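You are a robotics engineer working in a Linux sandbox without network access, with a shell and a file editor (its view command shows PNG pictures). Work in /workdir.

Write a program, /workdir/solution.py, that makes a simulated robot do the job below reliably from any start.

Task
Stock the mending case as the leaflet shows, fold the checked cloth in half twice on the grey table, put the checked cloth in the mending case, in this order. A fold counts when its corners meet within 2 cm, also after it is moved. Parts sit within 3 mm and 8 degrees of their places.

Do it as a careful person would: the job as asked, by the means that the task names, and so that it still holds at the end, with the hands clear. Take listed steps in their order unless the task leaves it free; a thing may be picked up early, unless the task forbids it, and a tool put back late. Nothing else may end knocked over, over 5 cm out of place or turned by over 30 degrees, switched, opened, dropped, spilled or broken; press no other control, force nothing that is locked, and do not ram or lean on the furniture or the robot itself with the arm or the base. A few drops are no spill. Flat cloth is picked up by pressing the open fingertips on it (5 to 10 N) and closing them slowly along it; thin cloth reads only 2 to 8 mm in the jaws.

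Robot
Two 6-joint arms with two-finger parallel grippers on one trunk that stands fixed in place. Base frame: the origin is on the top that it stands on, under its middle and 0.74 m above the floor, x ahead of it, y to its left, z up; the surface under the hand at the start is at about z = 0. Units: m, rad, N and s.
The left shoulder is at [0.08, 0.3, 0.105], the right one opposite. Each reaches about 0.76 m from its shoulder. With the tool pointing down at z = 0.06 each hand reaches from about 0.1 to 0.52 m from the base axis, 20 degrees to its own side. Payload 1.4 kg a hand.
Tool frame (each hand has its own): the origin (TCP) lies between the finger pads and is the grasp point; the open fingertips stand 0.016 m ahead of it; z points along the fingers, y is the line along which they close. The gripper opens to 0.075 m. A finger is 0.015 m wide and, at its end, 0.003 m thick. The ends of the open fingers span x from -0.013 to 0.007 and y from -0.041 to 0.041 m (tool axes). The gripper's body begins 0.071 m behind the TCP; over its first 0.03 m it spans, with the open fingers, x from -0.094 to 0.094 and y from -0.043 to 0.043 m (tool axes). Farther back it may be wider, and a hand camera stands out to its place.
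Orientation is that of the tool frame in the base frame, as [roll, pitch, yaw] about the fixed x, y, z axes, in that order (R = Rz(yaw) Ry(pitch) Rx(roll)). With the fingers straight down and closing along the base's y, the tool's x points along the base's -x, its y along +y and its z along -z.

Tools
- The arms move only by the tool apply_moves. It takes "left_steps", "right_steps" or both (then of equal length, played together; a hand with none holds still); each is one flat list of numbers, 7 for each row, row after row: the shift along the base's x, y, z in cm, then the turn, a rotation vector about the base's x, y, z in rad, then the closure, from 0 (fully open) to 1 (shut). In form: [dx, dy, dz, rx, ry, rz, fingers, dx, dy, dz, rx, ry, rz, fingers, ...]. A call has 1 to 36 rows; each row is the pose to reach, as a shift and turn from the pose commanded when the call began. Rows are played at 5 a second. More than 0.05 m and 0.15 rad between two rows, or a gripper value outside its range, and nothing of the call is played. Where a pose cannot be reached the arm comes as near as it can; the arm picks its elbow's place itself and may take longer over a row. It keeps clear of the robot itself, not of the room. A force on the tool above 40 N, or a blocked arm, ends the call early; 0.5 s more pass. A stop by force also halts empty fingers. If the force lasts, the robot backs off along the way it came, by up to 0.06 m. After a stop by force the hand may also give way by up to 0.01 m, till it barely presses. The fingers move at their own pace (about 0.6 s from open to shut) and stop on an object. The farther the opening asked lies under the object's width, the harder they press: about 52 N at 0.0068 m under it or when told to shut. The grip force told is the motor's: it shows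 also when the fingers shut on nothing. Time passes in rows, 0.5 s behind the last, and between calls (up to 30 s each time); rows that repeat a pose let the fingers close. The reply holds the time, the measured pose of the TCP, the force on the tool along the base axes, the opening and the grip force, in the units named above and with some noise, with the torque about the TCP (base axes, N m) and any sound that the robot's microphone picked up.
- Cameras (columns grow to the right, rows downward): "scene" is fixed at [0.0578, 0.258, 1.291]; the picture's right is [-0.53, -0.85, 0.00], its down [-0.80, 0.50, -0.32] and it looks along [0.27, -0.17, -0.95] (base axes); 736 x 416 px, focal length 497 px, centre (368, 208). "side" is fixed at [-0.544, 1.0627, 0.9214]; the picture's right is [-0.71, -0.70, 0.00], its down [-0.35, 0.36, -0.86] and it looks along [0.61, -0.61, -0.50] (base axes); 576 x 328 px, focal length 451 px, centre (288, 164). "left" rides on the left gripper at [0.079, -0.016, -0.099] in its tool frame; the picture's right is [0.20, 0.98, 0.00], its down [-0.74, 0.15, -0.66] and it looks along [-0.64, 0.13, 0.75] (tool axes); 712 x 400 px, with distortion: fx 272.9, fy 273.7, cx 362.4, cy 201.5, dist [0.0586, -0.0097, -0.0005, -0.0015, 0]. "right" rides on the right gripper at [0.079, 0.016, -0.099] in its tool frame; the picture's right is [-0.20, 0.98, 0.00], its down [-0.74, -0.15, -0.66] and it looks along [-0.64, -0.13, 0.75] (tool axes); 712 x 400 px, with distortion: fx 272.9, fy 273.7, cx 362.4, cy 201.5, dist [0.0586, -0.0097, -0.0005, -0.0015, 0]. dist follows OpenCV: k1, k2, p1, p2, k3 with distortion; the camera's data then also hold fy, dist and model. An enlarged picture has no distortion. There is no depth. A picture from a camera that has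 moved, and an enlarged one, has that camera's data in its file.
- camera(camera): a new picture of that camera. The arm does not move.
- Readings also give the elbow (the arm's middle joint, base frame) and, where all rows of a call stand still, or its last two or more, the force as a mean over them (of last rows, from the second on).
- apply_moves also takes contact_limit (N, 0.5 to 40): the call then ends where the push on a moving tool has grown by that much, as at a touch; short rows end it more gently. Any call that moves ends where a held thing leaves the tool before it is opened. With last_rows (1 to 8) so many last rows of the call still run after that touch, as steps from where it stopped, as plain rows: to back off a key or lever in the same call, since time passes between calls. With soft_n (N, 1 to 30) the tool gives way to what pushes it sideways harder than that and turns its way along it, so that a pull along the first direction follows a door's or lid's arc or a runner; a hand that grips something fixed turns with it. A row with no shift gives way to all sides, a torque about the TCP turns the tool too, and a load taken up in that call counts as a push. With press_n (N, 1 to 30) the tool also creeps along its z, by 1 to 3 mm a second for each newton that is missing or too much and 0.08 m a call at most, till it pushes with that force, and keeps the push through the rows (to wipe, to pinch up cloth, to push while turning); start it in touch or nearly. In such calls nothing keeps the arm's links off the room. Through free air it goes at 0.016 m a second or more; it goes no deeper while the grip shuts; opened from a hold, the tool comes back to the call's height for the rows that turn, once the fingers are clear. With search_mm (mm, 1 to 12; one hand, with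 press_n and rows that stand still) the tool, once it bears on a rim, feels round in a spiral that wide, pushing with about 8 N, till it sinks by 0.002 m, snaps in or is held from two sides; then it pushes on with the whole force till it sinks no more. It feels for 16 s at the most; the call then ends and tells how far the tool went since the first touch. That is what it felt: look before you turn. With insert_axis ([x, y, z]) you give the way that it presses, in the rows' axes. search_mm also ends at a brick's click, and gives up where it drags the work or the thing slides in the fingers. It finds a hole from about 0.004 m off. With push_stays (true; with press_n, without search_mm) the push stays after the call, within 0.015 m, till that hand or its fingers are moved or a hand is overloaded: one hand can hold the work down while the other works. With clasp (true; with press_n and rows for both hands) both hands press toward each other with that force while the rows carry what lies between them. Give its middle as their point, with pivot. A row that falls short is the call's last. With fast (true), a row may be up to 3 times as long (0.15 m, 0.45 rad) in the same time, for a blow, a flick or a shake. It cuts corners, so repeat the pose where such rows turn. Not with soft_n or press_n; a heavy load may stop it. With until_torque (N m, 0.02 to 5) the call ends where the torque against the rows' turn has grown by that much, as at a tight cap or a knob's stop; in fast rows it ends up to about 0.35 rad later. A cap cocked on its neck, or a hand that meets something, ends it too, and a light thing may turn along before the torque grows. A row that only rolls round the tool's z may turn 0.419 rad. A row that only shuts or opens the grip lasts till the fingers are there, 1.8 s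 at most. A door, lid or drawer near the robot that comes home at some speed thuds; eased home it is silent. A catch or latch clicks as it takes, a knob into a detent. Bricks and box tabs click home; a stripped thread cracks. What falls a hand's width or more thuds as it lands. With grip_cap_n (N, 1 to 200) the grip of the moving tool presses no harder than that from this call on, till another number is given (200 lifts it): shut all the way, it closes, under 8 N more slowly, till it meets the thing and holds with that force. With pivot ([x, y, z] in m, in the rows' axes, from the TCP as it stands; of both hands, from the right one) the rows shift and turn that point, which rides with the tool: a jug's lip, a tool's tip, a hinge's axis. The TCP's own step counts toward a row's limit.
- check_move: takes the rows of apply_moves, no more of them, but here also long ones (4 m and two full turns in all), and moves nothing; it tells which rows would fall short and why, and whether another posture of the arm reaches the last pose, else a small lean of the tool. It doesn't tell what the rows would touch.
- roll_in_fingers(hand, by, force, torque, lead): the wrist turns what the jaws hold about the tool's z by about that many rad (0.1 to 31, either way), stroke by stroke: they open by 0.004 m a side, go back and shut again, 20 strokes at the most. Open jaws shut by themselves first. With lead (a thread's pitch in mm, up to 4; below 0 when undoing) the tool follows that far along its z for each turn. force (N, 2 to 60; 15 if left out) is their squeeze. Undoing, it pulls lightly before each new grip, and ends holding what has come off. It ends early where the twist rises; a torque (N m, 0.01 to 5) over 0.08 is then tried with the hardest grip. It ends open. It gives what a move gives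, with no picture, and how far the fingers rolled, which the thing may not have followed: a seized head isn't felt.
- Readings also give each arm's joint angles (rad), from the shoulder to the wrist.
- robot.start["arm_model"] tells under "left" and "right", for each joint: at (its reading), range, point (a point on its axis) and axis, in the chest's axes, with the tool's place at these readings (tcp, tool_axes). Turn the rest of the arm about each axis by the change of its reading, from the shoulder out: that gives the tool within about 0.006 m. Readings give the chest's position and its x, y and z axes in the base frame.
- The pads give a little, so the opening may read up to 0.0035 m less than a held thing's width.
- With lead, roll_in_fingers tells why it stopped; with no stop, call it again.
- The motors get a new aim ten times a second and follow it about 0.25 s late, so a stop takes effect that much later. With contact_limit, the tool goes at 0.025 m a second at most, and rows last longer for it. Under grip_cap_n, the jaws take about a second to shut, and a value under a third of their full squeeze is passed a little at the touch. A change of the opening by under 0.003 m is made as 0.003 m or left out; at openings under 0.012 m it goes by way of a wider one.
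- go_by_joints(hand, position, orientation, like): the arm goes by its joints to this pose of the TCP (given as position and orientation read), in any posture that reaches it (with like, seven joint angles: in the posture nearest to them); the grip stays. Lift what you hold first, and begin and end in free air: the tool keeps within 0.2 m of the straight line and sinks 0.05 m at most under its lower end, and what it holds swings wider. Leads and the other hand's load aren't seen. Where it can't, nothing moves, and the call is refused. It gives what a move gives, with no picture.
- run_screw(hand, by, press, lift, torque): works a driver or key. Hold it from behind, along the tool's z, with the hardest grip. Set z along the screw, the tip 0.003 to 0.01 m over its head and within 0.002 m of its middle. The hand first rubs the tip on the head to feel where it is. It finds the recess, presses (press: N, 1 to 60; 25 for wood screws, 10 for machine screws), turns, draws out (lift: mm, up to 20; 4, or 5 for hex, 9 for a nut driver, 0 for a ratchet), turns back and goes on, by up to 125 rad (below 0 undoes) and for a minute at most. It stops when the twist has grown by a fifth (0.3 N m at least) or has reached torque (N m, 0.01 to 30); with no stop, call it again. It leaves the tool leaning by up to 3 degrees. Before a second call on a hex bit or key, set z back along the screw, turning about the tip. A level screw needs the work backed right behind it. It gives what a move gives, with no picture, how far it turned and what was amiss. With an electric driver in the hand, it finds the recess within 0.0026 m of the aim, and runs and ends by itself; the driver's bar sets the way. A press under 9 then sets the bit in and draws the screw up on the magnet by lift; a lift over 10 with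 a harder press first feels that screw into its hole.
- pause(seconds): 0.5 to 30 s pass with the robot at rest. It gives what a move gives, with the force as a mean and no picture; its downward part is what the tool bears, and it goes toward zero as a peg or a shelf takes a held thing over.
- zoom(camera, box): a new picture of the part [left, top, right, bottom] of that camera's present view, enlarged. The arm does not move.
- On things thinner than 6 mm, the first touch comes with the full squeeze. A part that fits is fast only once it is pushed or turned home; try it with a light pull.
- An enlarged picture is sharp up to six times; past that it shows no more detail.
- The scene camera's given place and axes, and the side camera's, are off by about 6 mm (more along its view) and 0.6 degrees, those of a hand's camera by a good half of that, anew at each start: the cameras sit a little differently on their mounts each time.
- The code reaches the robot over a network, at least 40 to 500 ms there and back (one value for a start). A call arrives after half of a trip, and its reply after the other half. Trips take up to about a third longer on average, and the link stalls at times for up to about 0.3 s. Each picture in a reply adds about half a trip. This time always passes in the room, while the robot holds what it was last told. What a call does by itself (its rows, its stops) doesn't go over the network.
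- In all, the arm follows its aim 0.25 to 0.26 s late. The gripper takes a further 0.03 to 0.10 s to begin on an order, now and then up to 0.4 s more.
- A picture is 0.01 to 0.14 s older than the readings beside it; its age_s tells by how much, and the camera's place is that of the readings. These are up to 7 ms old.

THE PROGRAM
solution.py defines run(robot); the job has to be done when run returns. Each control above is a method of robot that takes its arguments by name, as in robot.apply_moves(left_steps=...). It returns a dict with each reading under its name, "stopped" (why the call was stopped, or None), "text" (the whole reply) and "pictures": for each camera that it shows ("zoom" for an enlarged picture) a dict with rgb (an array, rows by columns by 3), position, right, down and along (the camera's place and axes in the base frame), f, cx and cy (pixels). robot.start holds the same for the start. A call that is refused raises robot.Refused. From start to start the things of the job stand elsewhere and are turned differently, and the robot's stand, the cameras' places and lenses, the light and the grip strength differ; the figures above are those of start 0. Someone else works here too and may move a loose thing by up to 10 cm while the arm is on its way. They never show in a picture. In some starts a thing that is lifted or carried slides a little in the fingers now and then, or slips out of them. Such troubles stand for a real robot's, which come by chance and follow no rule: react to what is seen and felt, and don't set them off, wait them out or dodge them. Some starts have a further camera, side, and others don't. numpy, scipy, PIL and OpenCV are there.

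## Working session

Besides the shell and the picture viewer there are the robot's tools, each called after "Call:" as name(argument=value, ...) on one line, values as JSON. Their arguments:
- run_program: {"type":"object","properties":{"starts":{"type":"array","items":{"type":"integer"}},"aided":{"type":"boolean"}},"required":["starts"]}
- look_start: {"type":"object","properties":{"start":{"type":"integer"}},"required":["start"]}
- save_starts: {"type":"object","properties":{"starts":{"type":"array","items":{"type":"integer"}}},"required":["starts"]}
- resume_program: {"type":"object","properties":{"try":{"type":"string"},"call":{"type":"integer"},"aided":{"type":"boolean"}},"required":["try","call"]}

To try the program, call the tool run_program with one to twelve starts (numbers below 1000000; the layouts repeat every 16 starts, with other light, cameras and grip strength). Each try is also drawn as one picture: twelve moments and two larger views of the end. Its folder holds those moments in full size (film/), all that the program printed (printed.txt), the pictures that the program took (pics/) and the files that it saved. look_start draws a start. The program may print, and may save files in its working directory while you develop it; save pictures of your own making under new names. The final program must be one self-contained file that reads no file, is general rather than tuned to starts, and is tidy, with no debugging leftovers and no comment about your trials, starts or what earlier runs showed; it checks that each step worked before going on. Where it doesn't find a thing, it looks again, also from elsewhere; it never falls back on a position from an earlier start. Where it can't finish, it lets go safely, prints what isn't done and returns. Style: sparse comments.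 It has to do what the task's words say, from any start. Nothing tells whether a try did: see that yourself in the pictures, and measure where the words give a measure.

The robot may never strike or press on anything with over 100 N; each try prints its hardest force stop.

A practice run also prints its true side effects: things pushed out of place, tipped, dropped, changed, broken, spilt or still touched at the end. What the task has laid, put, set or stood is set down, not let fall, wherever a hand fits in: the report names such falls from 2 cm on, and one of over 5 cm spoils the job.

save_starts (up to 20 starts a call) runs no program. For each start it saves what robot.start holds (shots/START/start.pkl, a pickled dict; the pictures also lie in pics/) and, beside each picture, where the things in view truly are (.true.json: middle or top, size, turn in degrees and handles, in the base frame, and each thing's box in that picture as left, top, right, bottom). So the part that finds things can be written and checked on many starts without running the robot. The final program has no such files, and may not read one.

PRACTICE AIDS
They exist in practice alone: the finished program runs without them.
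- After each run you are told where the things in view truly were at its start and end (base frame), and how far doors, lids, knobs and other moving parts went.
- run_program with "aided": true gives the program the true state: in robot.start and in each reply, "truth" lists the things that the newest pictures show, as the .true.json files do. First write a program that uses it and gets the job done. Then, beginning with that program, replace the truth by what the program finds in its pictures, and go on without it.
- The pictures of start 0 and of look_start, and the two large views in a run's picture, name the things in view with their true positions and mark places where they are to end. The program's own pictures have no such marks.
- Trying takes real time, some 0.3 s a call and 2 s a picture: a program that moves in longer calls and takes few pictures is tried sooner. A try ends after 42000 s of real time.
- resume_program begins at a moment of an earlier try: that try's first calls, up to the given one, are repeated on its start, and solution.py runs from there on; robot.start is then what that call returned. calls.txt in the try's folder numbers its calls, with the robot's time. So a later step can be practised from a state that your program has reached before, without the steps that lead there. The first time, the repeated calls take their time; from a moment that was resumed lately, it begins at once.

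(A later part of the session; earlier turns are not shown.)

Call:
run_program(starts=[16,17,18,19,20,21,22,23,24,25,26,27], aided=true)

```text
start 16: the program ran to its end; ended at 1078 s after 665 calls; force stops 0; side effects: none; picture: runs/136_start16/film.png
truly, at the start (base frame, m): cotton spool middle [0.608, -0.289, 0.017], turned -85.0 degrees; cotton spool middle [0.57, -0.341, 0.017], turned -99.0 degrees; cotton spool middle [0.171, -0.197, 0.017], turned 55.0 degrees; cotton spool middle [0.337, -0.315, 0.017], turned 88.0 degrees; cotton spool middle [0.617, -0.213, 0.017], turned -111.0 degrees; pin pot middle [0.293, -0.381, 0.013], turned 149.0 degrees; thimble middle [0.333, -0.47, 0.011], turned -112.0 degrees; needle tube middle [0.398, -0.299, 0.031], turned 33.0 degrees; tape measure middle [0.475, -0.467, 0.008], turned -158.0 degrees; checked cloth middle [0.386, 0.232, 0.001], its own corners [[0.227, 0.417, 0.002], [0.205, 0.084, 0.001], [0.536, 0.055, 0.001], [0.559, 0.388, 0.001]], 100% lying open; grey table top [0.348, 0.08, 0.0], turned -90.0 degrees; mending case top [0.441, -0.142, 0.005], turned -90.0 degrees; mending case middle [0.398, -0.142, 0.017], turned -90.0 degrees; mending kit leaflet middle [0.647, 0.203, 0.143], turned -90.0 degrees
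truly, at the end (base frame, m): cotton spool middle [0.261, -0.052, 0.028], turned -19.0 degrees; cotton spool middle [0.261, -0.097, 0.028], turned -23.0 degrees; cotton spool middle [0.262, -0.142, 0.028], turned 30.0 degrees; cotton spool middle [0.261, -0.187, 0.028], turned 126.0 degrees; cotton spool middle [0.261, -0.232, 0.028], turned -129.0 degrees; pin pot middle [0.303, -0.158, 0.018], turned 169.0 degrees; thimble middle [0.303, -0.053, 0.022], turned -98.0 degrees; needle tube middle [0.304, -0.1, 0.036], turned 73.0 degrees; tape measure middle [0.302, -0.226, 0.013], turned -142.0 degrees; checked cloth middle [0.443, -0.139, 0.01], its own corners [[0.358, -0.065, 0.019], [0.366, -0.063, 0.006], [0.369, -0.058, 0.007], [0.363, -0.062, 0.017]], 27% lying open; grey table top [0.348, 0.08, 0.0], turned -90.0 degrees; mending case top [0.441, -0.142, 0.005], turned -90.0 degrees; mending case middle [0.398, -0.142, 0.017], turned -90.0 degrees
Done.

start 17: the program ran to its end; ended at 925 s after 627 calls; force stops 0; side effects: none; picture: runs/136_start17/film.png
truly, at the start (base frame, m): cotton spool middle [0.13, -0.549, 0.017], turned 121.0 degrees; cotton spool middle [0.202, -0.575, 0.017], turned -163.0 degrees; cotton spool middle [0.37, -0.457, 0.017], turned -91.0 degrees; cotton spool middle [0.022, -0.419, 0.017], turned 75.0 degrees; cotton spool middle [0.473, -0.537, 0.017], turned 107.0 degrees; pin pot middle [0.28, -0.479, 0.013], turned 41.0 degrees; thimble middle [0.557, -0.437, 0.011], turned 62.0 degrees; needle tube middle [0.431, -0.588, 0.031], turned 64.0 degrees; tape measure middle [0.617, -0.387, 0.008], turned 70.0 degrees; checked cloth middle [0.334, 0.078, 0.001], its own corners [[0.124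, 0.201, 0.002], [0.21, -0.121, 0.001], [0.533, -0.041, 0.001], [0.446, 0.281, 0.001]], 100% lying open; grey table top [0.298, -0.07, 0.0], turned -90.0 degrees; mending case top [0.391, -0.292, 0.005], turned -90.0 degrees; mending case middle [0.348, -0.292, 0.017], turned -90.0 degrees; mending kit leaflet middle [0.614, 0.014, 0.143], turned -91.0 degrees
truly, at the end (base frame, m): cotton spool middle [0.211, -0.202, 0.028], turned -88.0 degrees; cotton spool middle [0.212, -0.247, 0.028], turned -36.0 degrees; cotton spool middle [0.211, -0.292, 0.028], turned -84.0 degrees; cotton spool middle [0.212, -0.337, 0.028], turned -118.0 degrees; cotton spool middle [0.211, -0.382, 0.028], turned 147.0 degrees; pin pot middle [0.252, -0.308, 0.018], turned 97.0 degrees; thimble middle [0.254, -0.202, 0.022], turned 89.0 degrees; needle tube middle [0.253, -0.25, 0.036], turned 115.0 degrees; tape measure middle [0.253, -0.377, 0.013], turned 102.0 degrees; checked cloth middle [0.399, -0.288, 0.012], its own corners [[0.327, -0.194, 0.013], [0.324, -0.224, 0.006], [0.321, -0.223, 0.007], [0.326, -0.193, 0.011]], 27% lying open; grey table top [0.298, -0.07, 0.0], turned -90.0 degrees; mending case top [0.391, -0.292, 0.005], turned -90.0 degrees; mending kit leaflet middle [0.614, 0.014, 0.143], turned -91.0 degrees; mending case middle [0.348, -0.292, 0.017], turned -90.0 degrees
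Done.

start 18: the program ran to its end; ended at 1035 s after 589 calls; force stops 0; side effects: none; picture: runs/136_start18/film.png
truly, at the start (base frame, m): cotton spool middle [0.306, -0.59, 0.017], turned 42.0 degrees; cotton spool middle [0.118, -0.582, 0.017], turned -128.0 degrees; cotton spool middle [0.396, -0.587, 0.017], turned -150.0 degrees; cotton spool middle [-0.015, -0.398, 0.017], turned 23.0 degrees; cotton spool middle [0.114, -0.524, 0.017], turned 66.0 degrees; pin pot middle [0.403, -0.642, 0.013], turned 72.0 degrees; thimble middle [0.24, -0.616, 0.011], turned 137.0 degrees; needle tube middle [0.537, -0.478, 0.031], turned -17.0 degrees; tape measure middle [0.127, -0.659, 0.008], turned 171.0 degrees; checked cloth middle [0.277, -0.04, 0.001], its own corners [[0.059, 0.07, 0.002], [0.166, -0.246, 0.001], [0.483, -0.146, 0.001], [0.377, 0.17, 0.001]], 100% lying open; grey table top [0.298, -0.17, 0.0], turned -90.0 degrees; mending case top [0.391, -0.392, 0.005], turned -90.0 degrees; mending case middle [0.348, -0.392, 0.017], turned -90.0 degrees; mending kit leaflet middle [0.613, -0.023, 0.143], turned -88.0 degrees
truly, at the end (base frame, m): cotton spool middle [0.212, -0.302, 0.028], turned 164.0 degrees; cotton spool middle [0.211, -0.347, 0.028], turned 18.0 degrees; cotton spool middle [0.212, -0.392, 0.028], turned -151.0 degrees; cotton spool middle [0.211, -0.437, 0.028], turned -154.0 degrees; cotton spool middle [0.211, -0.482, 0.028], turned 125.0 degrees; pin pot middle [0.253, -0.408, 0.018], turned 99.0 degrees; thimble middle [0.254, -0.302, 0.022], turned -163.0 degrees; needle tube middle [0.253, -0.35, 0.036], turned -22.0 degrees; tape measure middle [0.253, -0.476, 0.013], turned 100.0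 degrees; checked cloth middle [0.407, -0.384, 0.01], its own corners [[0.322, -0.31, 0.012], [0.329, -0.31, 0.006], [0.33, -0.304, 0.007], [0.336, -0.294, 0.013]], 27% lying open; grey table top [0.298, -0.17, 0.0], turned -90.0 degrees; mending case top [0.391, -0.392, 0.005], turned -90.0 degrees; mending case middle [0.348, -0.392, 0.017], turned -90.0 degrees
Done.

start 19: the program ran to its end; ended at 1093 s after 588 calls; force stops 0; side effects: none; picture: runs/136_start19/film.png
truly, at the start (base frame, m): cotton spool middle [0.429, -0.584, 0.017], turned 102.0 degrees; cotton spool middle [0.557, -0.492, 0.017], turned -61.0 degrees; cotton spool middle [0.473, -0.566, 0.017], turned -85.0 degrees; cotton spool middle [-0.007, -0.446, 0.017], turned 120.0 degrees; cotton spool middle [0.31, -0.71, 0.017], turned 102.0 degrees; pin pot middle [0.603, -0.441, 0.013], turned -161.0 degrees; thimble middle [0.214, -0.69, 0.011], turned 23.0 degrees; needle tube middle [0.584, -0.56, 0.031], turned -131.0 degrees; tape measure middle [0.243, -0.606, 0.008], turned 13.0 degrees; checked cloth middle [0.323, -0.017, 0.001], its own corners [[0.105, 0.092, 0.002], [0.213, -0.224, 0.001], [0.529, -0.122, 0.001], [0.421, 0.194, 0.001]], 100% lying open; grey table top [0.298, -0.17, 0.0], turned -90.0 degrees; mending case top [0.391, -0.392, 0.005], turned -90.0 degrees; mending kit leaflet middle [0.614, 0.011, 0.143], turned -91.0 degrees; mending case middle [0.348, -0.392, 0.017], turned -90.0 degrees
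truly, at the end (base frame, m): cotton spool middle [0.21, -0.302, 0.028], turned -144.0 degrees; cotton spool middle [0.21, -0.347, 0.028], turned -121.0 degrees; cotton spool middle [0.211, -0.392, 0.028], turned -124.0 degrees; cotton spool middle [0.211, -0.437, 0.028], turned 171.0 degrees; cotton spool middle [0.211, -0.482, 0.028], turned 47.0 degrees; pin pot middle [0.252, -0.409, 0.018], turned 166.0 degrees; thimble middle [0.253, -0.303, 0.022], turned 18.0 degrees; needle tube middle [0.253, -0.35, 0.036], turned -141.0 degrees; tape measure middle [0.253, -0.476, 0.013], turned -79.0 degrees; checked cloth middle [0.398, -0.39, 0.009], its own corners [[0.328, -0.307, 0.015], [0.322, -0.317, 0.006], [0.322, -0.308, 0.007], [0.315, -0.308, 0.015]], 28% lying open; grey table top [0.298, -0.17, 0.0], turned -90.0 degrees; mending case top [0.391, -0.392, 0.005], turned -90.0 degrees; mending case middle [0.348, -0.392, 0.017], turned -90.0 degrees
Done.

start 20: the program ran to its end; ended at 884 s after 571 calls; force stops 0; side effects: none; picture: runs/136_start20/film.png
truly, at the start (base frame, m): cotton spool middle [0.238, -0.55, 0.017], turned -22.0 degrees; cotton spool middle [0.297, -0.564, 0.017], turned -26.0 degrees; cotton spool middle [0.179, -0.671, 0.017], turned -90.0 degrees; cotton spool middle [0.074, -0.525, 0.017], turned -172.0 degrees; cotton spool middle [0.421, -0.557, 0.017], turned 168.0 degrees; pin pot middle [0.36, -0.617, 0.013], turned -133.0 degrees; thimble middle [0.366, -0.712, 0.011], turned -142.0 degrees; needle tube middle [0.007, -0.447, 0.031], turned -57.0 degrees; tape measure middle [0.113, -0.59, 0.008], turned 7.0 degrees; checked cloth middle [0.284, -0.082, 0.001], its own corners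 [[0.092, 0.068, 0.002], [0.136, -0.263, 0.001], [0.466, -0.226, 0.001], [0.423, 0.105, 0.001]], 100% lying open; grey table top [0.298, -0.17, 0.0], turned -90.0 degrees; mending case top [0.391, -0.392, 0.005], turned -90.0 degrees; mending case middle [0.348, -0.392, 0.017], turned -90.0 degrees; mending kit leaflet middle [0.611, -0.083, 0.143], turned -89.0 degrees
truly, at the end (base frame, m): cotton spool middle [0.211, -0.302, 0.028], turned 109.0 degrees; cotton spool middle [0.212, -0.347, 0.028], turned -64.0 degrees; cotton spool middle [0.211, -0.392, 0.028], turned -54.0 degrees; cotton spool middle [0.211, -0.437, 0.028], turned -90.0 degrees; cotton spool middle [0.211, -0.482, 0.028], turned -171.0 degrees; pin pot middle [0.252, -0.408, 0.018], turned -86.0 degrees; thimble middle [0.253, -0.301, 0.022], turned -107.0 degrees; needle tube middle [0.253, -0.35, 0.036], turned 58.0 degrees; tape measure middle [0.253, -0.477, 0.013], turned -71.0 degrees; checked cloth middle [0.394, -0.39, 0.01], its own corners [[0.312, -0.307, 0.017], [0.318, -0.308, 0.007], [0.328, -0.307, 0.007], [0.319, -0.309, 0.012]], 26% lying open; grey table top [0.298, -0.17, 0.0], turned -90.0 degrees; mending case top [0.391, -0.392, 0.005], turned -90.0 degrees; mending kit leaflet middle [0.611, -0.083, 0.143], turned -89.0 degrees; mending case middle [0.348, -0.392, 0.017], turned -90.0 degrees
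Done.

start 21: the program ran to its end; ended at 1580 s after 1032 calls; force stops 0; side effects: none; picture: runs/136_start21/film.png
truly, at the start (base frame, m): cotton spool middle [0.391, -0.34, 0.017], turned 119.0 degrees; cotton spool middle [0.42, -0.41, 0.017], turned 96.0 degrees; cotton spool middle [0.271, -0.38, 0.017], turned 52.0 degrees; cotton spool middle [0.318, -0.478, 0.017], turned -21.0 degrees; cotton spool middle [0.153, -0.262, 0.017], turned 86.0 degrees; pin pot middle [0.335, -0.321, 0.013], turned 126.0 degrees; thimble middle [0.583, -0.333, 0.011], turned 71.0 degrees; needle tube middle [0.445, -0.316, 0.031], turned 153.0 degrees; tape measure middle [0.223, -0.44, 0.008], turned 131.0 degrees; checked cloth middle [0.365, 0.21, 0.001], its own corners [[0.146, 0.317, 0.002], [0.257, 0.003, 0.001], [0.572, 0.107, 0.001], [0.461, 0.422, 0.001]], 100% lying open; grey table top [0.348, 0.08, 0.0], turned -90.0 degrees; mending case top [0.441, -0.142, 0.005], turned -90.0 degrees; mending case middle [0.398, -0.142, 0.017], turned -90.0 degrees; mending kit leaflet middle [0.662, 0.301, 0.143], turned -94.0 degrees
truly, at the end (base frame, m): cotton spool middle [0.26, -0.052, 0.028], turned -154.0 degrees; cotton spool middle [0.261, -0.097, 0.028], turned -174.0 degrees; cotton spool middle [0.261, -0.141, 0.028], turned 130.0 degrees; cotton spool middle [0.261, -0.232, 0.028], turned 116.0 degrees; pin pot middle [0.302, -0.158, 0.018], turned 125.0 degrees; thimble middle [0.303, -0.051, 0.022], turned 111.0 degrees; checked cloth middle [0.298, 0.135, 0.002], its own corners [[0.113, 0.183, 0.001], [0.439, 0.245, 0.001], [0.446, 0.236, 0.003], [0.127, 0.173, 0.003]], 52% lying open; grey table top [0.348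, 0.08, 0.0], turned -90.0 degrees; mending case top [0.441, -0.142, 0.005], turned -90.0 degrees; mending kit leaflet middle [0.662, 0.301, 0.143], turned -94.0 degrees; mending case middle [0.398, -0.142, 0.017], turned -90.0 degrees
Not done: set the pin pot in its place (it was not found); fold the cloth twice, put the cloth in the case (the cloth does not slide)

start 22: the program ran to its end; ended at 950 s after 640 calls; force stops 0; side effects: none; picture: runs/136_start22/film.png
truly, at the start (base frame, m): cotton spool middle [0.381, -0.362, 0.017], turned -148.0 degrees; cotton spool middle [0.199, -0.219, 0.017], turned 176.0 degrees; cotton spool middle [0.358, -0.48, 0.017], turned -150.0 degrees; cotton spool middle [0.137, -0.377, 0.017], turned 28.0 degrees; cotton spool middle [0.444, -0.449, 0.017], turned 179.0 degrees; pin pot middle [0.237, -0.303, 0.013], turned 19.0 degrees; thimble middle [0.129, -0.243, 0.011], turned -41.0 degrees; needle tube middle [0.496, -0.3, 0.031], turned -67.0 degrees; tape measure middle [0.555, -0.318, 0.008], turned -37.0 degrees; checked cloth middle [0.4, 0.235, 0.001], its own corners [[0.222, 0.401, 0.002], [0.237, 0.067, 0.001], [0.569, 0.076, 0.001], [0.554, 0.409, 0.001]], 100% lying open; grey table top [0.348, 0.08, 0.0], turned -90.0 degrees; mending case top [0.441, -0.142, 0.005], turned -90.0 degrees; mending case middle [0.398, -0.142, 0.017], turned -90.0 degrees; mending kit leaflet middle [0.666, 0.253, 0.143], turned -89.0 degrees
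truly, at the end (base frame, m): cotton spool middle [0.261, -0.052, 0.028], turned -56.0 degrees; cotton spool middle [0.261, -0.097, 0.028], turned -126.0 degrees; cotton spool middle [0.261, -0.142, 0.028], turned -165.0 degrees; cotton spool middle [0.261, -0.187, 0.028], turned 41.0 degrees; cotton spool middle [0.26, -0.232, 0.028], turned -140.0 degrees; pin pot middle [0.302, -0.158, 0.018], turned 40.0 degrees; thimble middle [0.303, -0.051, 0.022], turned 82.0 degrees; needle tube middle [0.303, -0.1, 0.036], turned -27.0 degrees; tape measure middle [0.301, -0.226, 0.013], turned -12.0 degrees; checked cloth middle [0.318, 0.175, 0.002], its own corners [[0.175, 0.356, 0.002], [0.15, 0.023, 0.001], [0.479, 0.013, 0.001], [0.457, 0.346, 0.001]], 95% lying open; grey table top [0.348, 0.08, 0.0], turned -90.0 degrees; mending case top [0.441, -0.142, 0.005], turned -90.0 degrees; mending case middle [0.398, -0.142, 0.017], turned -90.0 degrees; mending kit leaflet middle [0.666, 0.253, 0.143], turned -89.0 degrees
Not done: fold the cloth twice, put the cloth in the case (the right arm is too short)

start 23: the program ran to its end; ended at 972 s after 603 calls; force stops 0; side effects: none; picture: runs/136_start23/film.png
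truly, at the start (base frame, m): cotton spool middle [0.441, -0.6, 0.017], turned -95.0 degrees; cotton spool middle [0.147, -0.521, 0.017], turned 120.0 degrees; cotton spool middle [0.236, -0.677, 0.017], turned 146.0 degrees; cotton spool middle [0.244, -0.601, 0.017], turned -98.0 degrees; cotton spool middle [0.414, -0.747, 0.017], turned 89.0 degrees; pin pot middle [0.501, -0.676, 0.013], turned -132.0 degrees; thimble middle [0.056, -0.623, 0.011], turned -115.0 degrees; needle tube middle [0.384, -0.668, 0.031], turned -120.0 degrees; tape measure middle [0.061, -0.472, 0.008], turned 27.0 degrees; checked cloth middle [0.305, -0.073, 0.001], its own corners [[0.126, 0.091, 0.002], [0.143, -0.242, 0.001], [0.476, -0.231, 0.001], [0.458, 0.102, 0.001]], 100% lying open; grey table top [0.298, -0.17, 0.0], turned -90.0 degrees; mending case top [0.391, -0.392, 0.005], turned -90.0 degrees; mending case middle [0.348, -0.392, 0.017], turned -90.0 degrees; mending kit leaflet middle [0.61, -0.077, 0.143], turned -88.0 degrees
truly, at the end (base frame, m): cotton spool middle [0.211, -0.302, 0.028], turned -133.0 degrees; cotton spool middle [0.211, -0.347, 0.028], turned -99.0 degrees; cotton spool middle [0.211, -0.393, 0.028], turned 155.0 degrees; cotton spool middle [0.211, -0.437, 0.028], turned -128.0 degrees; cotton spool middle [0.211, -0.482, 0.028], turned 157.0 degrees; pin pot middle [0.253, -0.408, 0.018], turned -77.0 degrees; thimble middle [0.254, -0.302, 0.022], turned -26.0 degrees; needle tube middle [0.254, -0.35, 0.036], turned -105.0 degrees; tape measure middle [0.252, -0.476, 0.013], turned -23.0 degrees; checked cloth middle [0.396, -0.388, 0.011], its own corners [[0.315, -0.307, 0.016], [0.319, -0.311, 0.006], [0.323, -0.307, 0.007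], [0.322, -0.307, 0.012]], 25% lying open; grey table top [0.298, -0.17, 0.0], turned -90.0 degrees; mending case top [0.391, -0.392, 0.005], turned -90.0 degrees; mending case middle [0.348, -0.392, 0.017], turned -90.0 degrees
Done.

start 24: the program ran to its end; ended at 1089 s after 738 calls; force stops 0; side effects: none; picture: runs/136_start24/film.png
truly, at the start (base frame, m): cotton spool middle [0.224, -0.436, 0.017], turned 161.0 degrees; cotton spool middle [0.141, -0.548, 0.017], turned 29.0 degrees; cotton spool middle [0.245, -0.538, 0.017], turned 99.0 degrees; cotton spool middle [0.599, -0.375, 0.017], turned 159.0 degrees; cotton spool middle [0.349, -0.529, 0.017], turned -36.0 degrees; pin pot middle [0.399, -0.422, 0.013], turned 82.0 degrees; thimble middle [0.494, -0.403, 0.011], turned -43.0 degrees; needle tube middle [0.197, -0.478, 0.031], turned 24.0 degrees; tape measure middle [0.031, -0.447, 0.008], turned 172.0 degrees; checked cloth middle [0.335, 0.129, 0.001], its own corners [[0.145, 0.28, 0.002], [0.186, -0.051, 0.001], [0.516, -0.016, 0.001], [0.475, 0.315, 0.001]], 100% lying open; grey table top [0.298, -0.02, 0.0], turned -90.0 degrees; mending case top [0.391, -0.242, 0.005], turned -90.0 degrees; mending kit leaflet middle [0.611, 0.156, 0.143], turned -86.0 degrees; mending case middle [0.348, -0.242, 0.017], turned -90.0 degrees
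truly, at the end (base frame, m): cotton spool middle [0.211, -0.151, 0.028], turned -80.0 degrees; cotton spool middle [0.211, -0.196, 0.028], turned -177.0 degrees; cotton spool middle [0.211, -0.241, 0.028], turned 132.0 degrees; cotton spool middle [0.212, -0.287, 0.028], turned 94.0 degrees; cotton spool middle [0.212, -0.331, 0.028], turned 37.0 degrees; pin pot middle [0.252, -0.258, 0.018], turned 105.0 degrees; thimble middle [0.253, -0.151, 0.022], turned -6.0 degrees; needle tube middle [0.253, -0.199, 0.036], turned 110.0 degrees; tape measure middle [0.252, -0.325, 0.013], turned 177.0 degrees; checked cloth middle [0.395, -0.242, 0.01], its own corners [[0.31, -0.162, 0.014], [0.319, -0.168, 0.006], [0.32, -0.167, 0.007], [0.322, -0.155, 0.011]], 26% lying open; grey table top [0.298, -0.02, 0.0], turned -90.0 degrees; mending case top [0.391, -0.242, 0.005], turned -90.0 degrees; mending kit leaflet middle [0.611, 0.156, 0.143], turned -86.0 degrees; mending case middle [0.348, -0.242, 0.017], turned -90.0 degrees
Done.

start 25: the program ran to its end; ended at 826 s after 568 calls; force stops 0; side effects: none; picture: runs/136_start25/film.png
truly, at the start (base frame, m): cotton spool middle [0.367, -0.557, 0.017], turned -92.0 degrees; cotton spool middle [0.422, -0.606, 0.017], turned 103.0 degrees; cotton spool middle [0.454, -0.67, 0.017], turned 170.0 degrees; cotton spool middle [0.14, -0.508, 0.017], turned 2.0 degrees; cotton spool middle [0.188, -0.489, 0.017], turned 12.0 degrees; pin pot middle [0.661, -0.443, 0.013], turned 84.0 degrees; thimble middle [0.395, -0.515, 0.011], turned 91.0 degrees; needle tube middle [0.45, -0.559, 0.031], turned -173.0 degrees; tape measure middle [0.298, -0.525, 0.008], turned -175.0 degrees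; checked cloth middle [0.336, 0.042, 0.001], its own corners [[0.105, 0.118, 0.002], [0.256, -0.179, 0.001], [0.555, -0.034, 0.001], [0.404, 0.264, 0.001]], 100% lying open; grey table top [0.348, -0.12, 0.0], turned -90.0 degrees; mending case top [0.441, -0.342, 0.005], turned -90.0 degrees; mending kit leaflet middle [0.66, 0.069, 0.143], turned -92.0 degrees; mending case middle [0.398, -0.342, 0.017], turned -90.0 degrees
truly, at the end (base frame, m): cotton spool middle [0.261, -0.252, 0.028], turned -52.0 degrees; cotton spool middle [0.261, -0.297, 0.028], turned -143.0 degrees; cotton spool middle [0.262, -0.342, 0.028], turned 178.0 degrees; cotton spool middle [0.262, -0.387, 0.028], turned 69.0 degrees; cotton spool middle [0.261, -0.432, 0.028], turned 24.0 degrees; pin pot middle [0.303, -0.358, 0.018], turned 74.0 degrees; thimble middle [0.304, -0.251, 0.022], turned 138.0 degrees; needle tube middle [0.304, -0.3, 0.036], turned -140.0 degrees; tape measure middle [0.302, -0.425, 0.013], turned -137.0 degrees; checked cloth middle [0.459, -0.356, 0.009], its own corners [[0.391, -0.28, 0.017], [0.381, -0.275, 0.006], [0.382, -0.267, 0.008], [0.389, -0.276, 0.022]], 28% lying open; grey table top [0.348, -0.12, 0.0], turned -90.0 degrees; mending case top [0.441, -0.342, 0.005], turned -90.0 degrees; mending case middle [0.398, -0.342, 0.017], turned -90.0 degrees
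Done.

start 26: the program ran to its end; ended at 997 s after 643 calls; force stops 0; side effects: none; picture: runs/136_start26/film.png
truly, at the start (base frame, m): cotton spool middle [0.123, -0.439, 0.017], turned -124.0 degrees; cotton spool middle [0.41, -0.429, 0.017], turned -116.0 degrees; cotton spool middle [0.235, -0.405, 0.017], turned 1.0 degrees; cotton spool middle [0.623, -0.323, 0.017], turned -165.0 degrees; cotton spool middle [0.309, -0.442, 0.017], turned -82.0 degrees; pin pot middle [0.337, -0.519, 0.013], turned -90.0 degrees; thimble middle [0.503, -0.441, 0.011], turned 87.0 degrees; needle tube middle [0.338, -0.589, 0.031], turned 54.0 degrees; tape measure middle [0.554, -0.508, 0.008], turned -115.0 degrees; checked cloth middle [0.332, 0.099, 0.001], its own corners [[0.164, 0.275, 0.002], [0.159, -0.059, 0.001], [0.492, -0.07, 0.001], [0.496, 0.264, 0.001]], 100% lying open; grey table top [0.348, -0.02, 0.0], turned -90.0 degrees; mending case top [0.441, -0.242, 0.005], turned -90.0 degrees; mending kit leaflet middle [0.666, 0.09, 0.143], turned -88.0 degrees; mending case middle [0.398, -0.242, 0.017], turned -90.0 degrees
truly, at the end (base frame, m): cotton spool middle [0.261, -0.151, 0.028], turned 48.0 degrees; cotton spool middle [0.261, -0.196, 0.028], turned -22.0 degrees; cotton spool middle [0.261, -0.242, 0.028], turned 23.0 degrees; cotton spool middle [0.26, -0.287, 0.028], turned -96.0 degrees; cotton spool middle [0.26, -0.332, 0.028], turned -60.0 degrees; pin pot middle [0.301, -0.258, 0.018], turned -58.0 degrees; thimble middle [0.302, -0.152, 0.022], turned 114.0 degrees; needle tube middle [0.303, -0.2, 0.036], turned 52.0 degrees; tape measure middle [0.302, -0.326, 0.013], turned -103.0 degrees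; checked cloth middle [0.443, -0.238, 0.01], its own corners [[0.362, -0.16, 0.013], [0.365, -0.159, 0.007], [0.369, -0.157, 0.007], [0.375, -0.153, 0.013]], 26% lying open; grey table top [0.348, -0.02, 0.0], turned -90.0 degrees; mending case top [0.441, -0.242, 0.005], turned -90.0 degrees; mending case middle [0.398, -0.242, 0.017], turned -90.0 degrees
Done.

start 27: the program ran to its end; ended at 1170 s after 689 calls; force stops 0; side effects: none; picture: runs/136_start27/film.png
truly, at the start (base frame, m): cotton spool middle [0.531, -0.618, 0.017], turned 7.0 degrees; cotton spool middle [0.054, -0.442, 0.017], turned -139.0 degrees; cotton spool middle [0.25, -0.578, 0.017], turned -179.0 degrees; cotton spool middle [0.106, -0.578, 0.017], turned 72.0 degrees; cotton spool middle [0.043, -0.569, 0.017], turned -162.0 degrees; pin pot middle [0.345, -0.66, 0.013], turned -10.0 degrees; thimble middle [0.105, -0.484, 0.011], turned 62.0 degrees; needle tube middle [0.322, -0.599, 0.031], turned 141.0 degrees; tape measure middle [0.41, -0.603, 0.008], turned 149.0 degrees; checked cloth middle [0.322, -0.073, 0.001], its own corners [[0.147, 0.096, 0.002], [0.156, -0.238, 0.001], [0.489, -0.235, 0.001], [0.479, 0.099, 0.001]], 100% lying open; grey table top [0.298, -0.17, 0.0], turned -90.0 degrees; mending case top [0.391, -0.392, 0.005], turned -90.0 degrees; mending case middle [0.348, -0.392, 0.017], turned -90.0 degrees; mending kit leaflet middle [0.611, -0.036, 0.143], turned -88.0 degrees
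truly, at the end (base frame, m): cotton spool middle [0.211, -0.302, 0.028], turned -26.0 degrees; cotton spool middle [0.211, -0.347, 0.028], turned 54.0 degrees; cotton spool middle [0.21, -0.392, 0.028], turned -172.0 degrees; cotton spool middle [0.211, -0.437, 0.028], turned 65.0 degrees; cotton spool middle [0.211, -0.482, 0.028], turned -80.0 degrees; pin pot middle [0.252, -0.408, 0.018], turned 41.0 degrees; thimble middle [0.254, -0.302, 0.022], turned 156.0 degrees; needle tube middle [0.253, -0.35, 0.036], turned 176.0 degrees; tape measure middle [0.251, -0.476, 0.013], turned -24.0 degrees; checked cloth middle [0.397, -0.391, 0.01], its own corners [[0.316, -0.313, 0.015], [0.317, -0.319, 0.006], [0.315, -0.32, 0.007], [0.325, -0.303, 0.013]], 25% lying open; grey table top [0.298, -0.17, 0.0], turned -90.0 degrees; mending case top [0.391, -0.392, 0.005], turned -90.0 degrees; mending case middle [0.348, -0.392, 0.017], turned -90.0 degrees
Done.
```

```bash
cd /workdir; ./ls2 136 | cut -c1-420; for r in runs/136*; do echo -n "$(basename $r): "; ./lg $(basename $r) "PECKS" | awk '{printf "%s ", $NF}'; echo; done
```

```text
136/16 TROUBLE brown it is no longer where it was g2.7/2.7 M14 M14 M14 M13 g3.0/3.4 M13 M14 shuM15 g2.7 lifM15 laiM17 g2.3 M17 M17
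136/17 TROUBLE pin pot it is no longer where it was g2.7/2.7 M12 M12 g2.4/2.4 M36 M36 shuM34 g2.0 lifM34 laiM35 g2.0 M35 M31
136/18 g2.5/2.7 M13 M13 g3.1/2.9 M17 M17 shuM16 g3.1 lifM19 laiM18 g2.9 M19 M21
136/19 TROUBLE thimble stopped in row 7 (right hand): the held thing left the tool; the commanded pose is now the measured one g2.6/2.6 M12 M12 g2.3/2.9 M17 M17 shuM17 g3.8 lifM16 laiM15 g3.8 M15 M14
136/20 g2.7/2.7 M17 M16 g7.9/3.5 M12 M13 shuM12 g3.9 lifM13 laiM17 g3.9 M17 M18
136/21 TROUBLE pin pot stopped in row 1 (right hand): the held thing left the tool; the commanded pose is now the measured one TROUBLE pin pot it was not found TROUBLE pin pot it was not found TROUBLE pin pot it was not found TROUBLE pin pot it was not found TROUBLE pin pot it was not found TROUBLE pin pot it was not found TROUBLE teal it is no longer where it was g2.7/2.5 M17 M17 M17 M16 TROUBLE the cloth is out of 
136/22 TROUBLE tape measure the right arm cannot get there TROUBLE thimble the right arm fell short TROUBLE thimble the right arm fell short TROUBLE thimble the right arm fell short TROUBLE thimble the right arm fell short TROUBLE the right arm is too short [('persist', 2167), ('fold_twice', 2078), ('fold', 2070), ('make', 1858), ('take_up', 1787), ('pinch', 1813), ('squeeze', 1723), ('play', 1177)] TROUBLE the right
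136/23 g2.9/2.6 M14 M14 g3.1/3.4 M10 M11 shuM11 g3.4 lifM10 laiM9 g3.4 M10 M12
136/24 TROUBLE tape measure the right arm cannot get there TROUBLE tape measure the right arm cannot get there g2.6/2.7 M14 M14 M14 M14 g4.5/2.5 M15 M15 shuM15 g3.6 lifM15 laiM14 g3.6 M15 M14
136/25 g2.6/2.7 M12 M12 g2.2/2.9 M11 M13 shuM17 g4.6 lifM18 laiM18 g4.2 M18
136/26 TROUBLE tape measure the right arm cannot get there TROUBLE thimble it is no longer where it was g2.7/2.1 M14 M14 g3.4/3.2 M14 M14 shuM13 g2.3 lifM14 laiM14 g2.2 M13 M14
136/27 TROUBLE thimble it was not found g2.8/2.7 M12 M13 g3.9/2.0 M20 M21 shuM21 g3.4 lifM21 laiM21 g3.4 M21 M20
136_start16: 1 2 1 1 2 2 2 1 2 
136_start17: 2 1 1 1 1 2 1 1 1 
136_start18: 1 1 1 1 1 1 1 1 1 
136_start19: 1 1 1 2 1 1 1 1 1 
136_start20: 1 1 1 1 1 1 1 1 1 
136_start21: 2 1 1 1 1 2 1 1 
136_start22: 1 1 1 1 1 2 1 2 1 
136_start23: 2 2 1 1 1 1 1 2 1 
136_start24: 1 2 2 1 1 1 3 1 1 
136_start25: 1 1 1 1 1 2 1 1 1 
136_start26: 2 1 1 2 2 1 1 1 1 
136_start27: 2 1 1 1 2 1 2 2 2 
```

View /workdir/runs/136_start16/film.png

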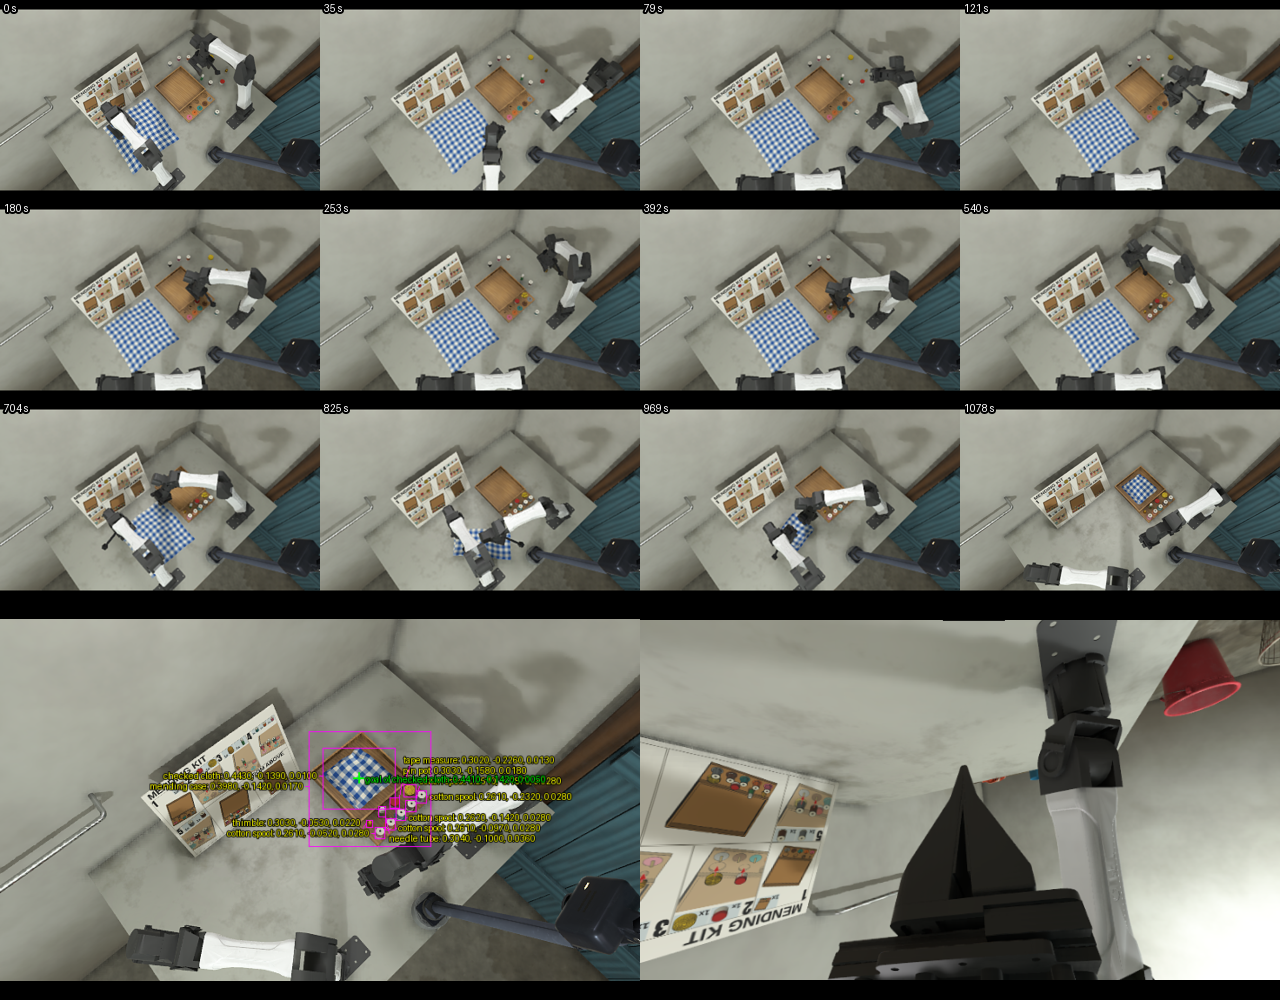

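```bash
cd /workdir && grep -n -B14 -A8 -m1 "TROUBLE" runs/136_start21/log.txt | tr -s ' ' | cut -c1-230; echo; grep -n -B8 -A12 -m1 "TROUBLE" runs/136_start19/log.txt | tr -s ' ' | cut -c1-230
```

```text
131-100 136s grasp miss [-0.3837 0.0414 0.8917]
132-101 139s move r 7 {'grip_cap_n': 25} [ 308. -335.8 27.2] F [-0.3, -0.1, -0.3] gap 0.0281 12.1
133-102 140s move r 3 [ 308. -335.7 27.2] F [-0.6, 0.0, 0.6] gap 0.0281 22.1
134-103 140s view 32 right check_hold
135-103 140s held pin pot[ 2.3 0.1 27. ][-0.1 -0. -1. ]0.95
136-104 142s move r 4 [ 307. -335.7 44.1] F [0.9, 0.3, -2.5] gap 0.0281 21.9
137-106 145s move r 11 [ 277.8 -170.5 56. ] F [-0.6, -1.9, 0.2] gap 0.0241 0.1
138-107 145s view 33 right check_hold
139-107 145s not as held pin pot[ 2.4 -0.2 27. ][-0.1 -0. -1. ]0.48
140-107 145s held pin pot[ 2.4 -0.2 27. ][-0.1 -0. -1. ]0.48
141-108 145s view 34 right see_case
142-108 145s case fit 450 472
143-108 145s in case pin pot[ 40.6 -15.9 28.8][ 0. -0.01 1. ]0.48 off [-0.4 0.1 17.8] drift [ 0.0762 -0.1652 0.1278]
144-109 146s move r 11 [ 277.9 -170.8 54.7] F [2.3, 1.8, 0.1] gap 0.0 17.1 stopped in row 1 (right hand): the held thing left the tool; the commanded pose is now the measured one
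145:109 146s TROUBLE pin pot stopped in row 1 (right hand): the held thing left the tool; the commanded pose is now the measured one
146-110 147s LOST pin pot[ 278. -170.7 27.4][-0. -0.01 1. ]0.48
147-111 149s move r 4 [ 277.9 -170.9 54.6] F [0.9, -0.1, -0.1] gap 0.012 0.0
148-112 151s move r 7 [ 272.4 -173.2 102.4] F [1.1, -0.7, -1.0] gap 0.012 0.0
149-114 154s move r 15 [ 261.2 -460.9 300.1] F [1.8, 0.6, -0.3] gap 0.012 0.0
150-115 154s view 35 scene search
151-116 154s view 36 scene search
152-118 160s move r 17 [ 112.1 -151.5 150.6] F [1.5, -0.3, 1.2] gap 0.012 0.0
153-119 160s view 37 right search

245-168 294s view 61 right sight
246-168 294s sighted thimble[ 216.1 -699.8 0. ][0. 0. 1.]0.80 thimble[ 219.6 -697.8 0. ][0. 0. 1.]0.62 thimble[ 218.5 -696.8 1.8][ 0. -0. 1.]0.64
247-169 297s move r 2 [ 210.6 -696.9 79.5] F [0.3, -0.4, 0.9] gap 0.0455 0.0
248-170 301s move r 15 [ 216.6 -696.7 30. ] F [-1.3, 1.6, -1.6] gap 0.0455 0.0
249-171 301s view 62 right sight
250-171 301s sighted thimble[ 218.5 -696.8 1.8][0. 0. 1.]0.80 thimble[ 217.5 -697.3 1.8][0. 0. 1.]0.67 thimble[ 218.1 -697.6 1. ][0. 0. 1.]0.88
251-171 301s grasp miss [ 0.5277 0.3678 -0.8966]
252-172 305s move r 7 {'grip_cap_n': 25} [ 217. -696.6 30.3] F [-0.3, 2.0, 0.9] gap 0.0148 52.8 stopped in row 7 (right hand): the held thing left the tool; the commanded pose is now the measured one
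253:172 305s TROUBLE thimble stopped in row 7 (right hand): the held thing left the tool; the commanded pose is now the measured one
254-174 308s move r 4 [ 216.7 -696.8 30.6] F [-0.3, 0.2, -0.1] gap 0.027 0.0
255-175 310s move r 7 [ 214. -693.7 76.9] F [-0.7, 1.1, -1.3] gap 0.027 0.0
256-175 310s grasp 6.4 [-1.1535 0.6179 -0.2034 -0.4654 -0.0686 -1.0395] lean 0.1 0.028
257-176 313s move r 4 [ 214.2 -693.8 77. ] F [-0.3, -0.4, -1.3] gap 0.0449 0.1
258-178 316s move r 8 [ 210.1 -700.6 73.7] F [0.7, -3.1, 1.0] gap 0.0449 0.0
259-179 316s view 63 right pick
260-180 316s view 64 right sight
261-180 316s sighted thimble[ 218.1 -697.6 1. ][0. 0. 1.]0.80 thimble[ 221.6 -695.6 1. ][0. 0. 1.]0.60 thimble[ 219.8 -695.5 3.1][0. 0. 1.]0.69
262-181 319s move r 2 [ 210.8 -695.2 71.3] F [0.2, -4.8, 0.3] gap 0.0449 0.0
263-182 323s move r 15 [ 216.6 -695.5 31.3] F [-1.0, 2.2, -0.6] gap 0.0449 0.0
264-183 323s view 65 right sight
265-183 323s sighted thimble[ 219.8 -695.5 3.1][0. 0. 1.]0.80 thimble[ 218.3 -695.5 3.1][0. 0. 1.]0.67 thimble[ 219.7 -695.7 0.8][0. 0. 1.]0.90
```

```bash
cd /workdir && ./lg 136_start21 "cloth|slide|TROUBLE the|splays" | cut -c1-190; echo; ./lg 136_start22 "cloth|slide|TROUBLE|splays|corner" | cut -c1-170
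```

```text
612 892s cloth sheet [347. 196.] 0.29 [347. 342.] 0.92 | 146,317,2 257,3,1 572,107,1 461,422,1 | max 0 0.002 1.0
622 912s slide [0.3 0.1532 0. ] -0.2941 left right [0.35 0.32 0.33 0.27] [0.35 0.08 0.27 0.04] expect sheet [300. 153.] 0.00 [347. 342.] 0.92
633 929s cloth sheet [311. 159.] 0.04 [347. 342.] 0.92 | 143,331,2 170,-1,1 500,21,1 470,354,1 | max 0 0.003 1.0
633 929s splays 0.15 0.63
681 1016s cloth sheet [365. 179.] 1.47 [353. 169.] 0.90 | 03:-13,-11 z1,4 12:-11,-4 z1,3 | max 17 0.015 0.52
695 1046s slide [0.28 0.1182 0. ] -1.4727 left [0.32 0.17 0.23 0.15] expect sheet [270. 158.] 1.47 [353. 169.] 0.90
698 1050s cloth sheet [281. 156.] 1.47 [352. 169.] 0.90 | 03:-13,-11 z1,4 12:-11,-5 z1,3 | max 17 0.015 0.53
707 1069s slide [0.28 0.1182 0. ] -1.4651 left [0.27 0.22 0.42 0.21] expect sheet [387. 151.] 0.73 [352. 169.] 0.90
710 1074s cloth sheet [379. 157.] 0.77 [348. 170.] 0.90 | 03:-17,-1 z1,4 12:-12,4 z1,3 | max 17 0.015 0.53
726 1103s slide [0.28 0.1182 0. ] -0.7704 left [0.37 0.08 0.23 0.06] expect sheet [280. 118.] 0.19 [348. 170.] 0.90
735 1116s cloth sheet [280. 115.] 0.21 [354. 171.] 0.90 | 03:-14,9 z1,4 12:-8,9 z1,3 | max 16 0.015 0.53
735 1116s TROUBLE the cloth is out of reach [('persist', 2167), ('fold_twice', 2078), ('fold', 2068)]
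746 1130s cloth sheet [282. 116.] 0.21 [349. 172.] 0.91 | 03:-14,9 z1,4 12:-8,9 z1,3 | max 16 0.015 0.53
763 1150s slide [0.28 0.1182 0. ] -1.7801 left [0.26 0.14 0.26 0.14] expect sheet [280. 118.] 0.21 [349. 172.] 0.91
772 1162s cloth sheet [282. 117.] 0.21 [347. 172.] 0.91 | 03:-14,9 z1,3 12:-8,9 z1,3 | max 16 0.015 0.53
791 1192s slide [0.28 0.1182 0. ] -1.7815 left [0.19 0.14 0.49 0.29] expect sheet [444. 206.] -1.57 [347. 172.] 0.91
794 1197s cloth sheet [440. 207.] 0.06 [177. 341.] 0.92 | 03:11,13 z1,4 12:10,6 z1,3 | max 17 0.015 0.52
803 1214s slide [0.28 0.1182 0. ] -0.0584 left [0.4 0.19 0.23 0.13] expect sheet [270. 148.] 0.06 [177. 341.] 0.92
806 1217s cloth sheet [278. 152.] 0.04 [175. 343.] 0.92 | 03:11,13 z1,4 12:10,6 z1,3 | max 17 0.015 0.52
813 1228s slide [0.28 0.1182 0. ] -0.0394 left [0.25 0.14 0.24 0.13] expect sheet [270. 148.] 0.04 [175. 343.] 0.92
816 1232s cloth sheet [275. 151.] 0.03 [175. 342.] 0.92 | 03:10,13 z1,4 12:11,6 z1,3 | max 16 0.015 0.52
823 1243s slide [0.28 0.1182 0. ] -0.0335 left [0.33 0.16 0.33 0.16] expect sheet [281. 148.] 0.00 [175. 342.] 0.92
826 1247s cloth sheet [275. 152.] 0.03 [175. 343.] 0.92 | 03:11,13 z1,4 12:11,6 z1,3 | max 17 0.015 0.52
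826 1247s TROUBLE the cloth does not slide [('persist', 2167), ('fold_twice', 2078), ('fold', 2065), ('arrange', 2059)]
831 1251s cloth sheet [275. 151.] 0.03 [174. 343.] 0.92 | 03:11,13 z1,4 12:11,6 z1,3 | max 17 0.015 0.52
838 1267s slide [0.28 0.1182 0. ] -1.6005 left [0.25 0.24 0.42 0.24] expect sheet [373. 163.] -0.77 [174. 343.] 0.92
841 1272s cloth sheet [371. 163.] 0.86 [341. 180.] 0.93 | 03:16,1 z1,4 12:12,-3 z1,3 | max 16 0.015 0.53
851 1292s slide [0.28 0.1182 0. ] -0.8553 left right [0.45 0.25 0.4 0.14] [0.29 0.07 0.16 0.09] expect sheet [280. 118.] 0.21 [341. 180.] 0.93
863 1315s cloth sheet [290. 122.] 0.27 [342. 185.] 0.91 | 03:14,-8 z1,3 12:7,-9 z1,3 | max 16 0.015 0.53
891 1349s slide [0.28 0.1182 0. ] -0.2711 left right [0.41 0.15 0.4 0.13] [0.17 0.09 0.16 0.1 ] expect sheet [280. 118.] 0.14 [342. 185.] 0.91
902 1366s cloth sheet [285. 115.] 0.19 [340. 193.] 0.91 | 03:14,-9 z1,3 12:7,-9 z1,3 | max 16 0.015 0.52
902 1366s TROUBLE the cloth is out of reach [('persist', 2167), ('fold_twice', 2078), ('fold', 2068)]
913 1380s cloth sheet [285. 114.] 0.19 [340. 192.] 0.91 | 03:14,-9 z1,3 12:7,-9 z1,3 | max 16 0.015 0.52
924 1401s slide [0.28 0.1182 0. ] -1.7643 left right [0.4 0.14 0.4 0.14] [0.17 0.09 0.16 0.1 ] expect sheet [280. 118.] 0.19 [340. 192.] 0.91
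936 1422s cloth sheet [283. 118.] 0.19 [340. 184.] 0.91 | 03:14,-10 z1,3 12:7,-9 z1,3 | max 17 0.015 0.52
947 1442s slide [0.28 0.1182 0. ] -1.7608 left right [0.4 0.14 0.4 0.14] [0.16 0.1 0.16 0.1 ] expect sheet [280. 118.] 0.19 [340. 184.] 0.91
959 1464s cloth sheet [282. 122.] 0.16 [347. 176.] 0.91 | 03:14,-10 z1,3 12:7,-10 z1,3 | max 17 0.015 0.52
970 1484s slide [0.28 0.1182 0. ] -1.7316 left right [0.4 0.14 0.4 0.14] [0.16 0.1 0.16 0.1 ] expect sheet [280. 118.] 0.16 [347. 176.] 0.91
981 1501s cloth sheet [284. 114.] 0.19 [344. 192.] 0.91 | 03:14,-10 z1,3 12:7,-10 z1,3 | max 17 0.015 0.52
994 1522s slide [0.28 0.1182 0. ] -1.7586 left right [0.4 0.14 0.4 0.14] [0.17 0.09 0.16 0.1 ] expect sheet [280. 118.] 0.19 [344. 192.] 0.91
1006 1542s cloth sheet [281. 121.] 0.17 [348. 177.] 0.91 | 03:13,-9 z1,3 12:7,-9 z1,3 | max 15 0.015 0.52
1020 1562s slide [0.28 0.1182 0. ] -1.7384 left right [0.4 0.14 0.4 0.14] [0.16 0.1 0.16 0.1 ] expect sheet [280. 118.] 0.17 [348. 177.] 0.91
1030 1578s cloth sheet [281. 118.] 0.20 [341. 185.] 0.92 | 03:14,-10 z1,3 12:7,-9 z1,3 | max 17 0.015 0.52
1030 1578s TROUBLE the cloth does not slide [('persist', 2167), ('fold_twice', 2078), ('fold', 2065), ('arrange', 2059)]
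1032 1580s END ['set the pin pot in its place (it was not found)', 'fold the cloth twice, put the cloth in the case (the cloth does not slide)']

140 202s TROUBLE tape measure the right arm cannot get there
189 272s TROUBLE thimble the right arm fell short
201 288s TROUBLE thimble the right arm fell short
211 301s TROUBLE thimble the right arm fell short
221 313s TROUBLE thimble the right arm fell short
503 702s cloth sheet [389. 231.] 0.02 [348. 340.] 0.92 | 222,401,2 237,67,1 569,76,1 554,409,1 | max 0 0.002 1.0
514 725s slide [0.3 0.1652 0. ] -0.0249 left right [0.39 0.35 0.3 0.29] [0.39 0.11 0.3 0.05] expect sheet [300. 165.] 0.00 [348. 340.] 0.92
519 735s cloth sheet [317. 176.] 1.53 [345. 334.] 0.90 | 173,358,2 153,25,1 485,15,1 472,348,1 | max 0 0.028 0.98
519 735s splays 0.15 0.39
531 755s corner l pinch 3:-2,-2,1
532 755s corner r pinch 2:-2,2,1
535 764s TROUBLE the right arm is too short [('persist', 2167), ('fold_twice', 2078), ('fold', 2070), ('make', 1858), ('take_up', 1787), ('pinch', 1813), ('squeeze', 1723
547 784s cloth sheet [317. 175.] 1.53 [345. 333.] 0.90 | 173,358,2 153,25,1 484,14,1 473,347,1 | max 0 0.027 0.98
557 805s slide [0.3 0.1652 0. ] 0.044 left right [0.32 0.29 0.29 0.29] [0.32 0.05 0.31 0.05] expect sheet [300. 165.] 1.57 [345. 333.] 0.90
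562 815s cloth sheet [313. 172.] 1.53 [347. 332.] 0.87 | 175,356,2 150,23,1 481,16,1 455,348,1 | max 0 0.031 0.96
562 815s splays 0.15 0.35
574 835s corner l pinch 3:-1,-2,1
575 835s corner r pinch 2:-1,3,1
578 844s TROUBLE the right arm is too short [('persist', 2167), ('fold_twice', 2078), ('fold', 2070), ('make', 1858), ('take_up', 1787), ('pinch', 1813), ('squeeze', 1723
590 865s cloth sheet [313. 172.] 1.53 [347. 332.] 0.87 | 175,356,2 150,23,1 481,16,1 455,348,1 | max 0 0.031 0.96
590 865s splays 0.15 0.35
602 884s corner l pinch 3:-0,-2,1
603 884s corner r pinch 2:-0,3,1
606 893s TROUBLE the right arm is too short [('persist', 2167), ('fold_twice', 2078), ('fold', 2070), ('make', 1858), ('take_up', 1787), ('pinch', 1813), ('squeeze', 1723
618 913s cloth sheet [313. 171.] 1.53 [348. 331.] 0.87 | 175,356,2 150,23,1 479,14,1 457,347,1 | max 0 0.032 0.95
618 913s splays 0.15 0.35
630 932s corner l pinch 3:-1,-1,1
631 932s corner r pinch 2:-2,2,1
634 942s TROUBLE the right arm is too short [('persist', 2167), ('fold_twice', 2078), ('fold', 2070), ('make', 1858), ('take_up', 1787), ('pinch', 1813), ('squeeze', 1723
640 950s END ['fold the cloth twice, put the cloth in the case (the right arm is too short)']
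```

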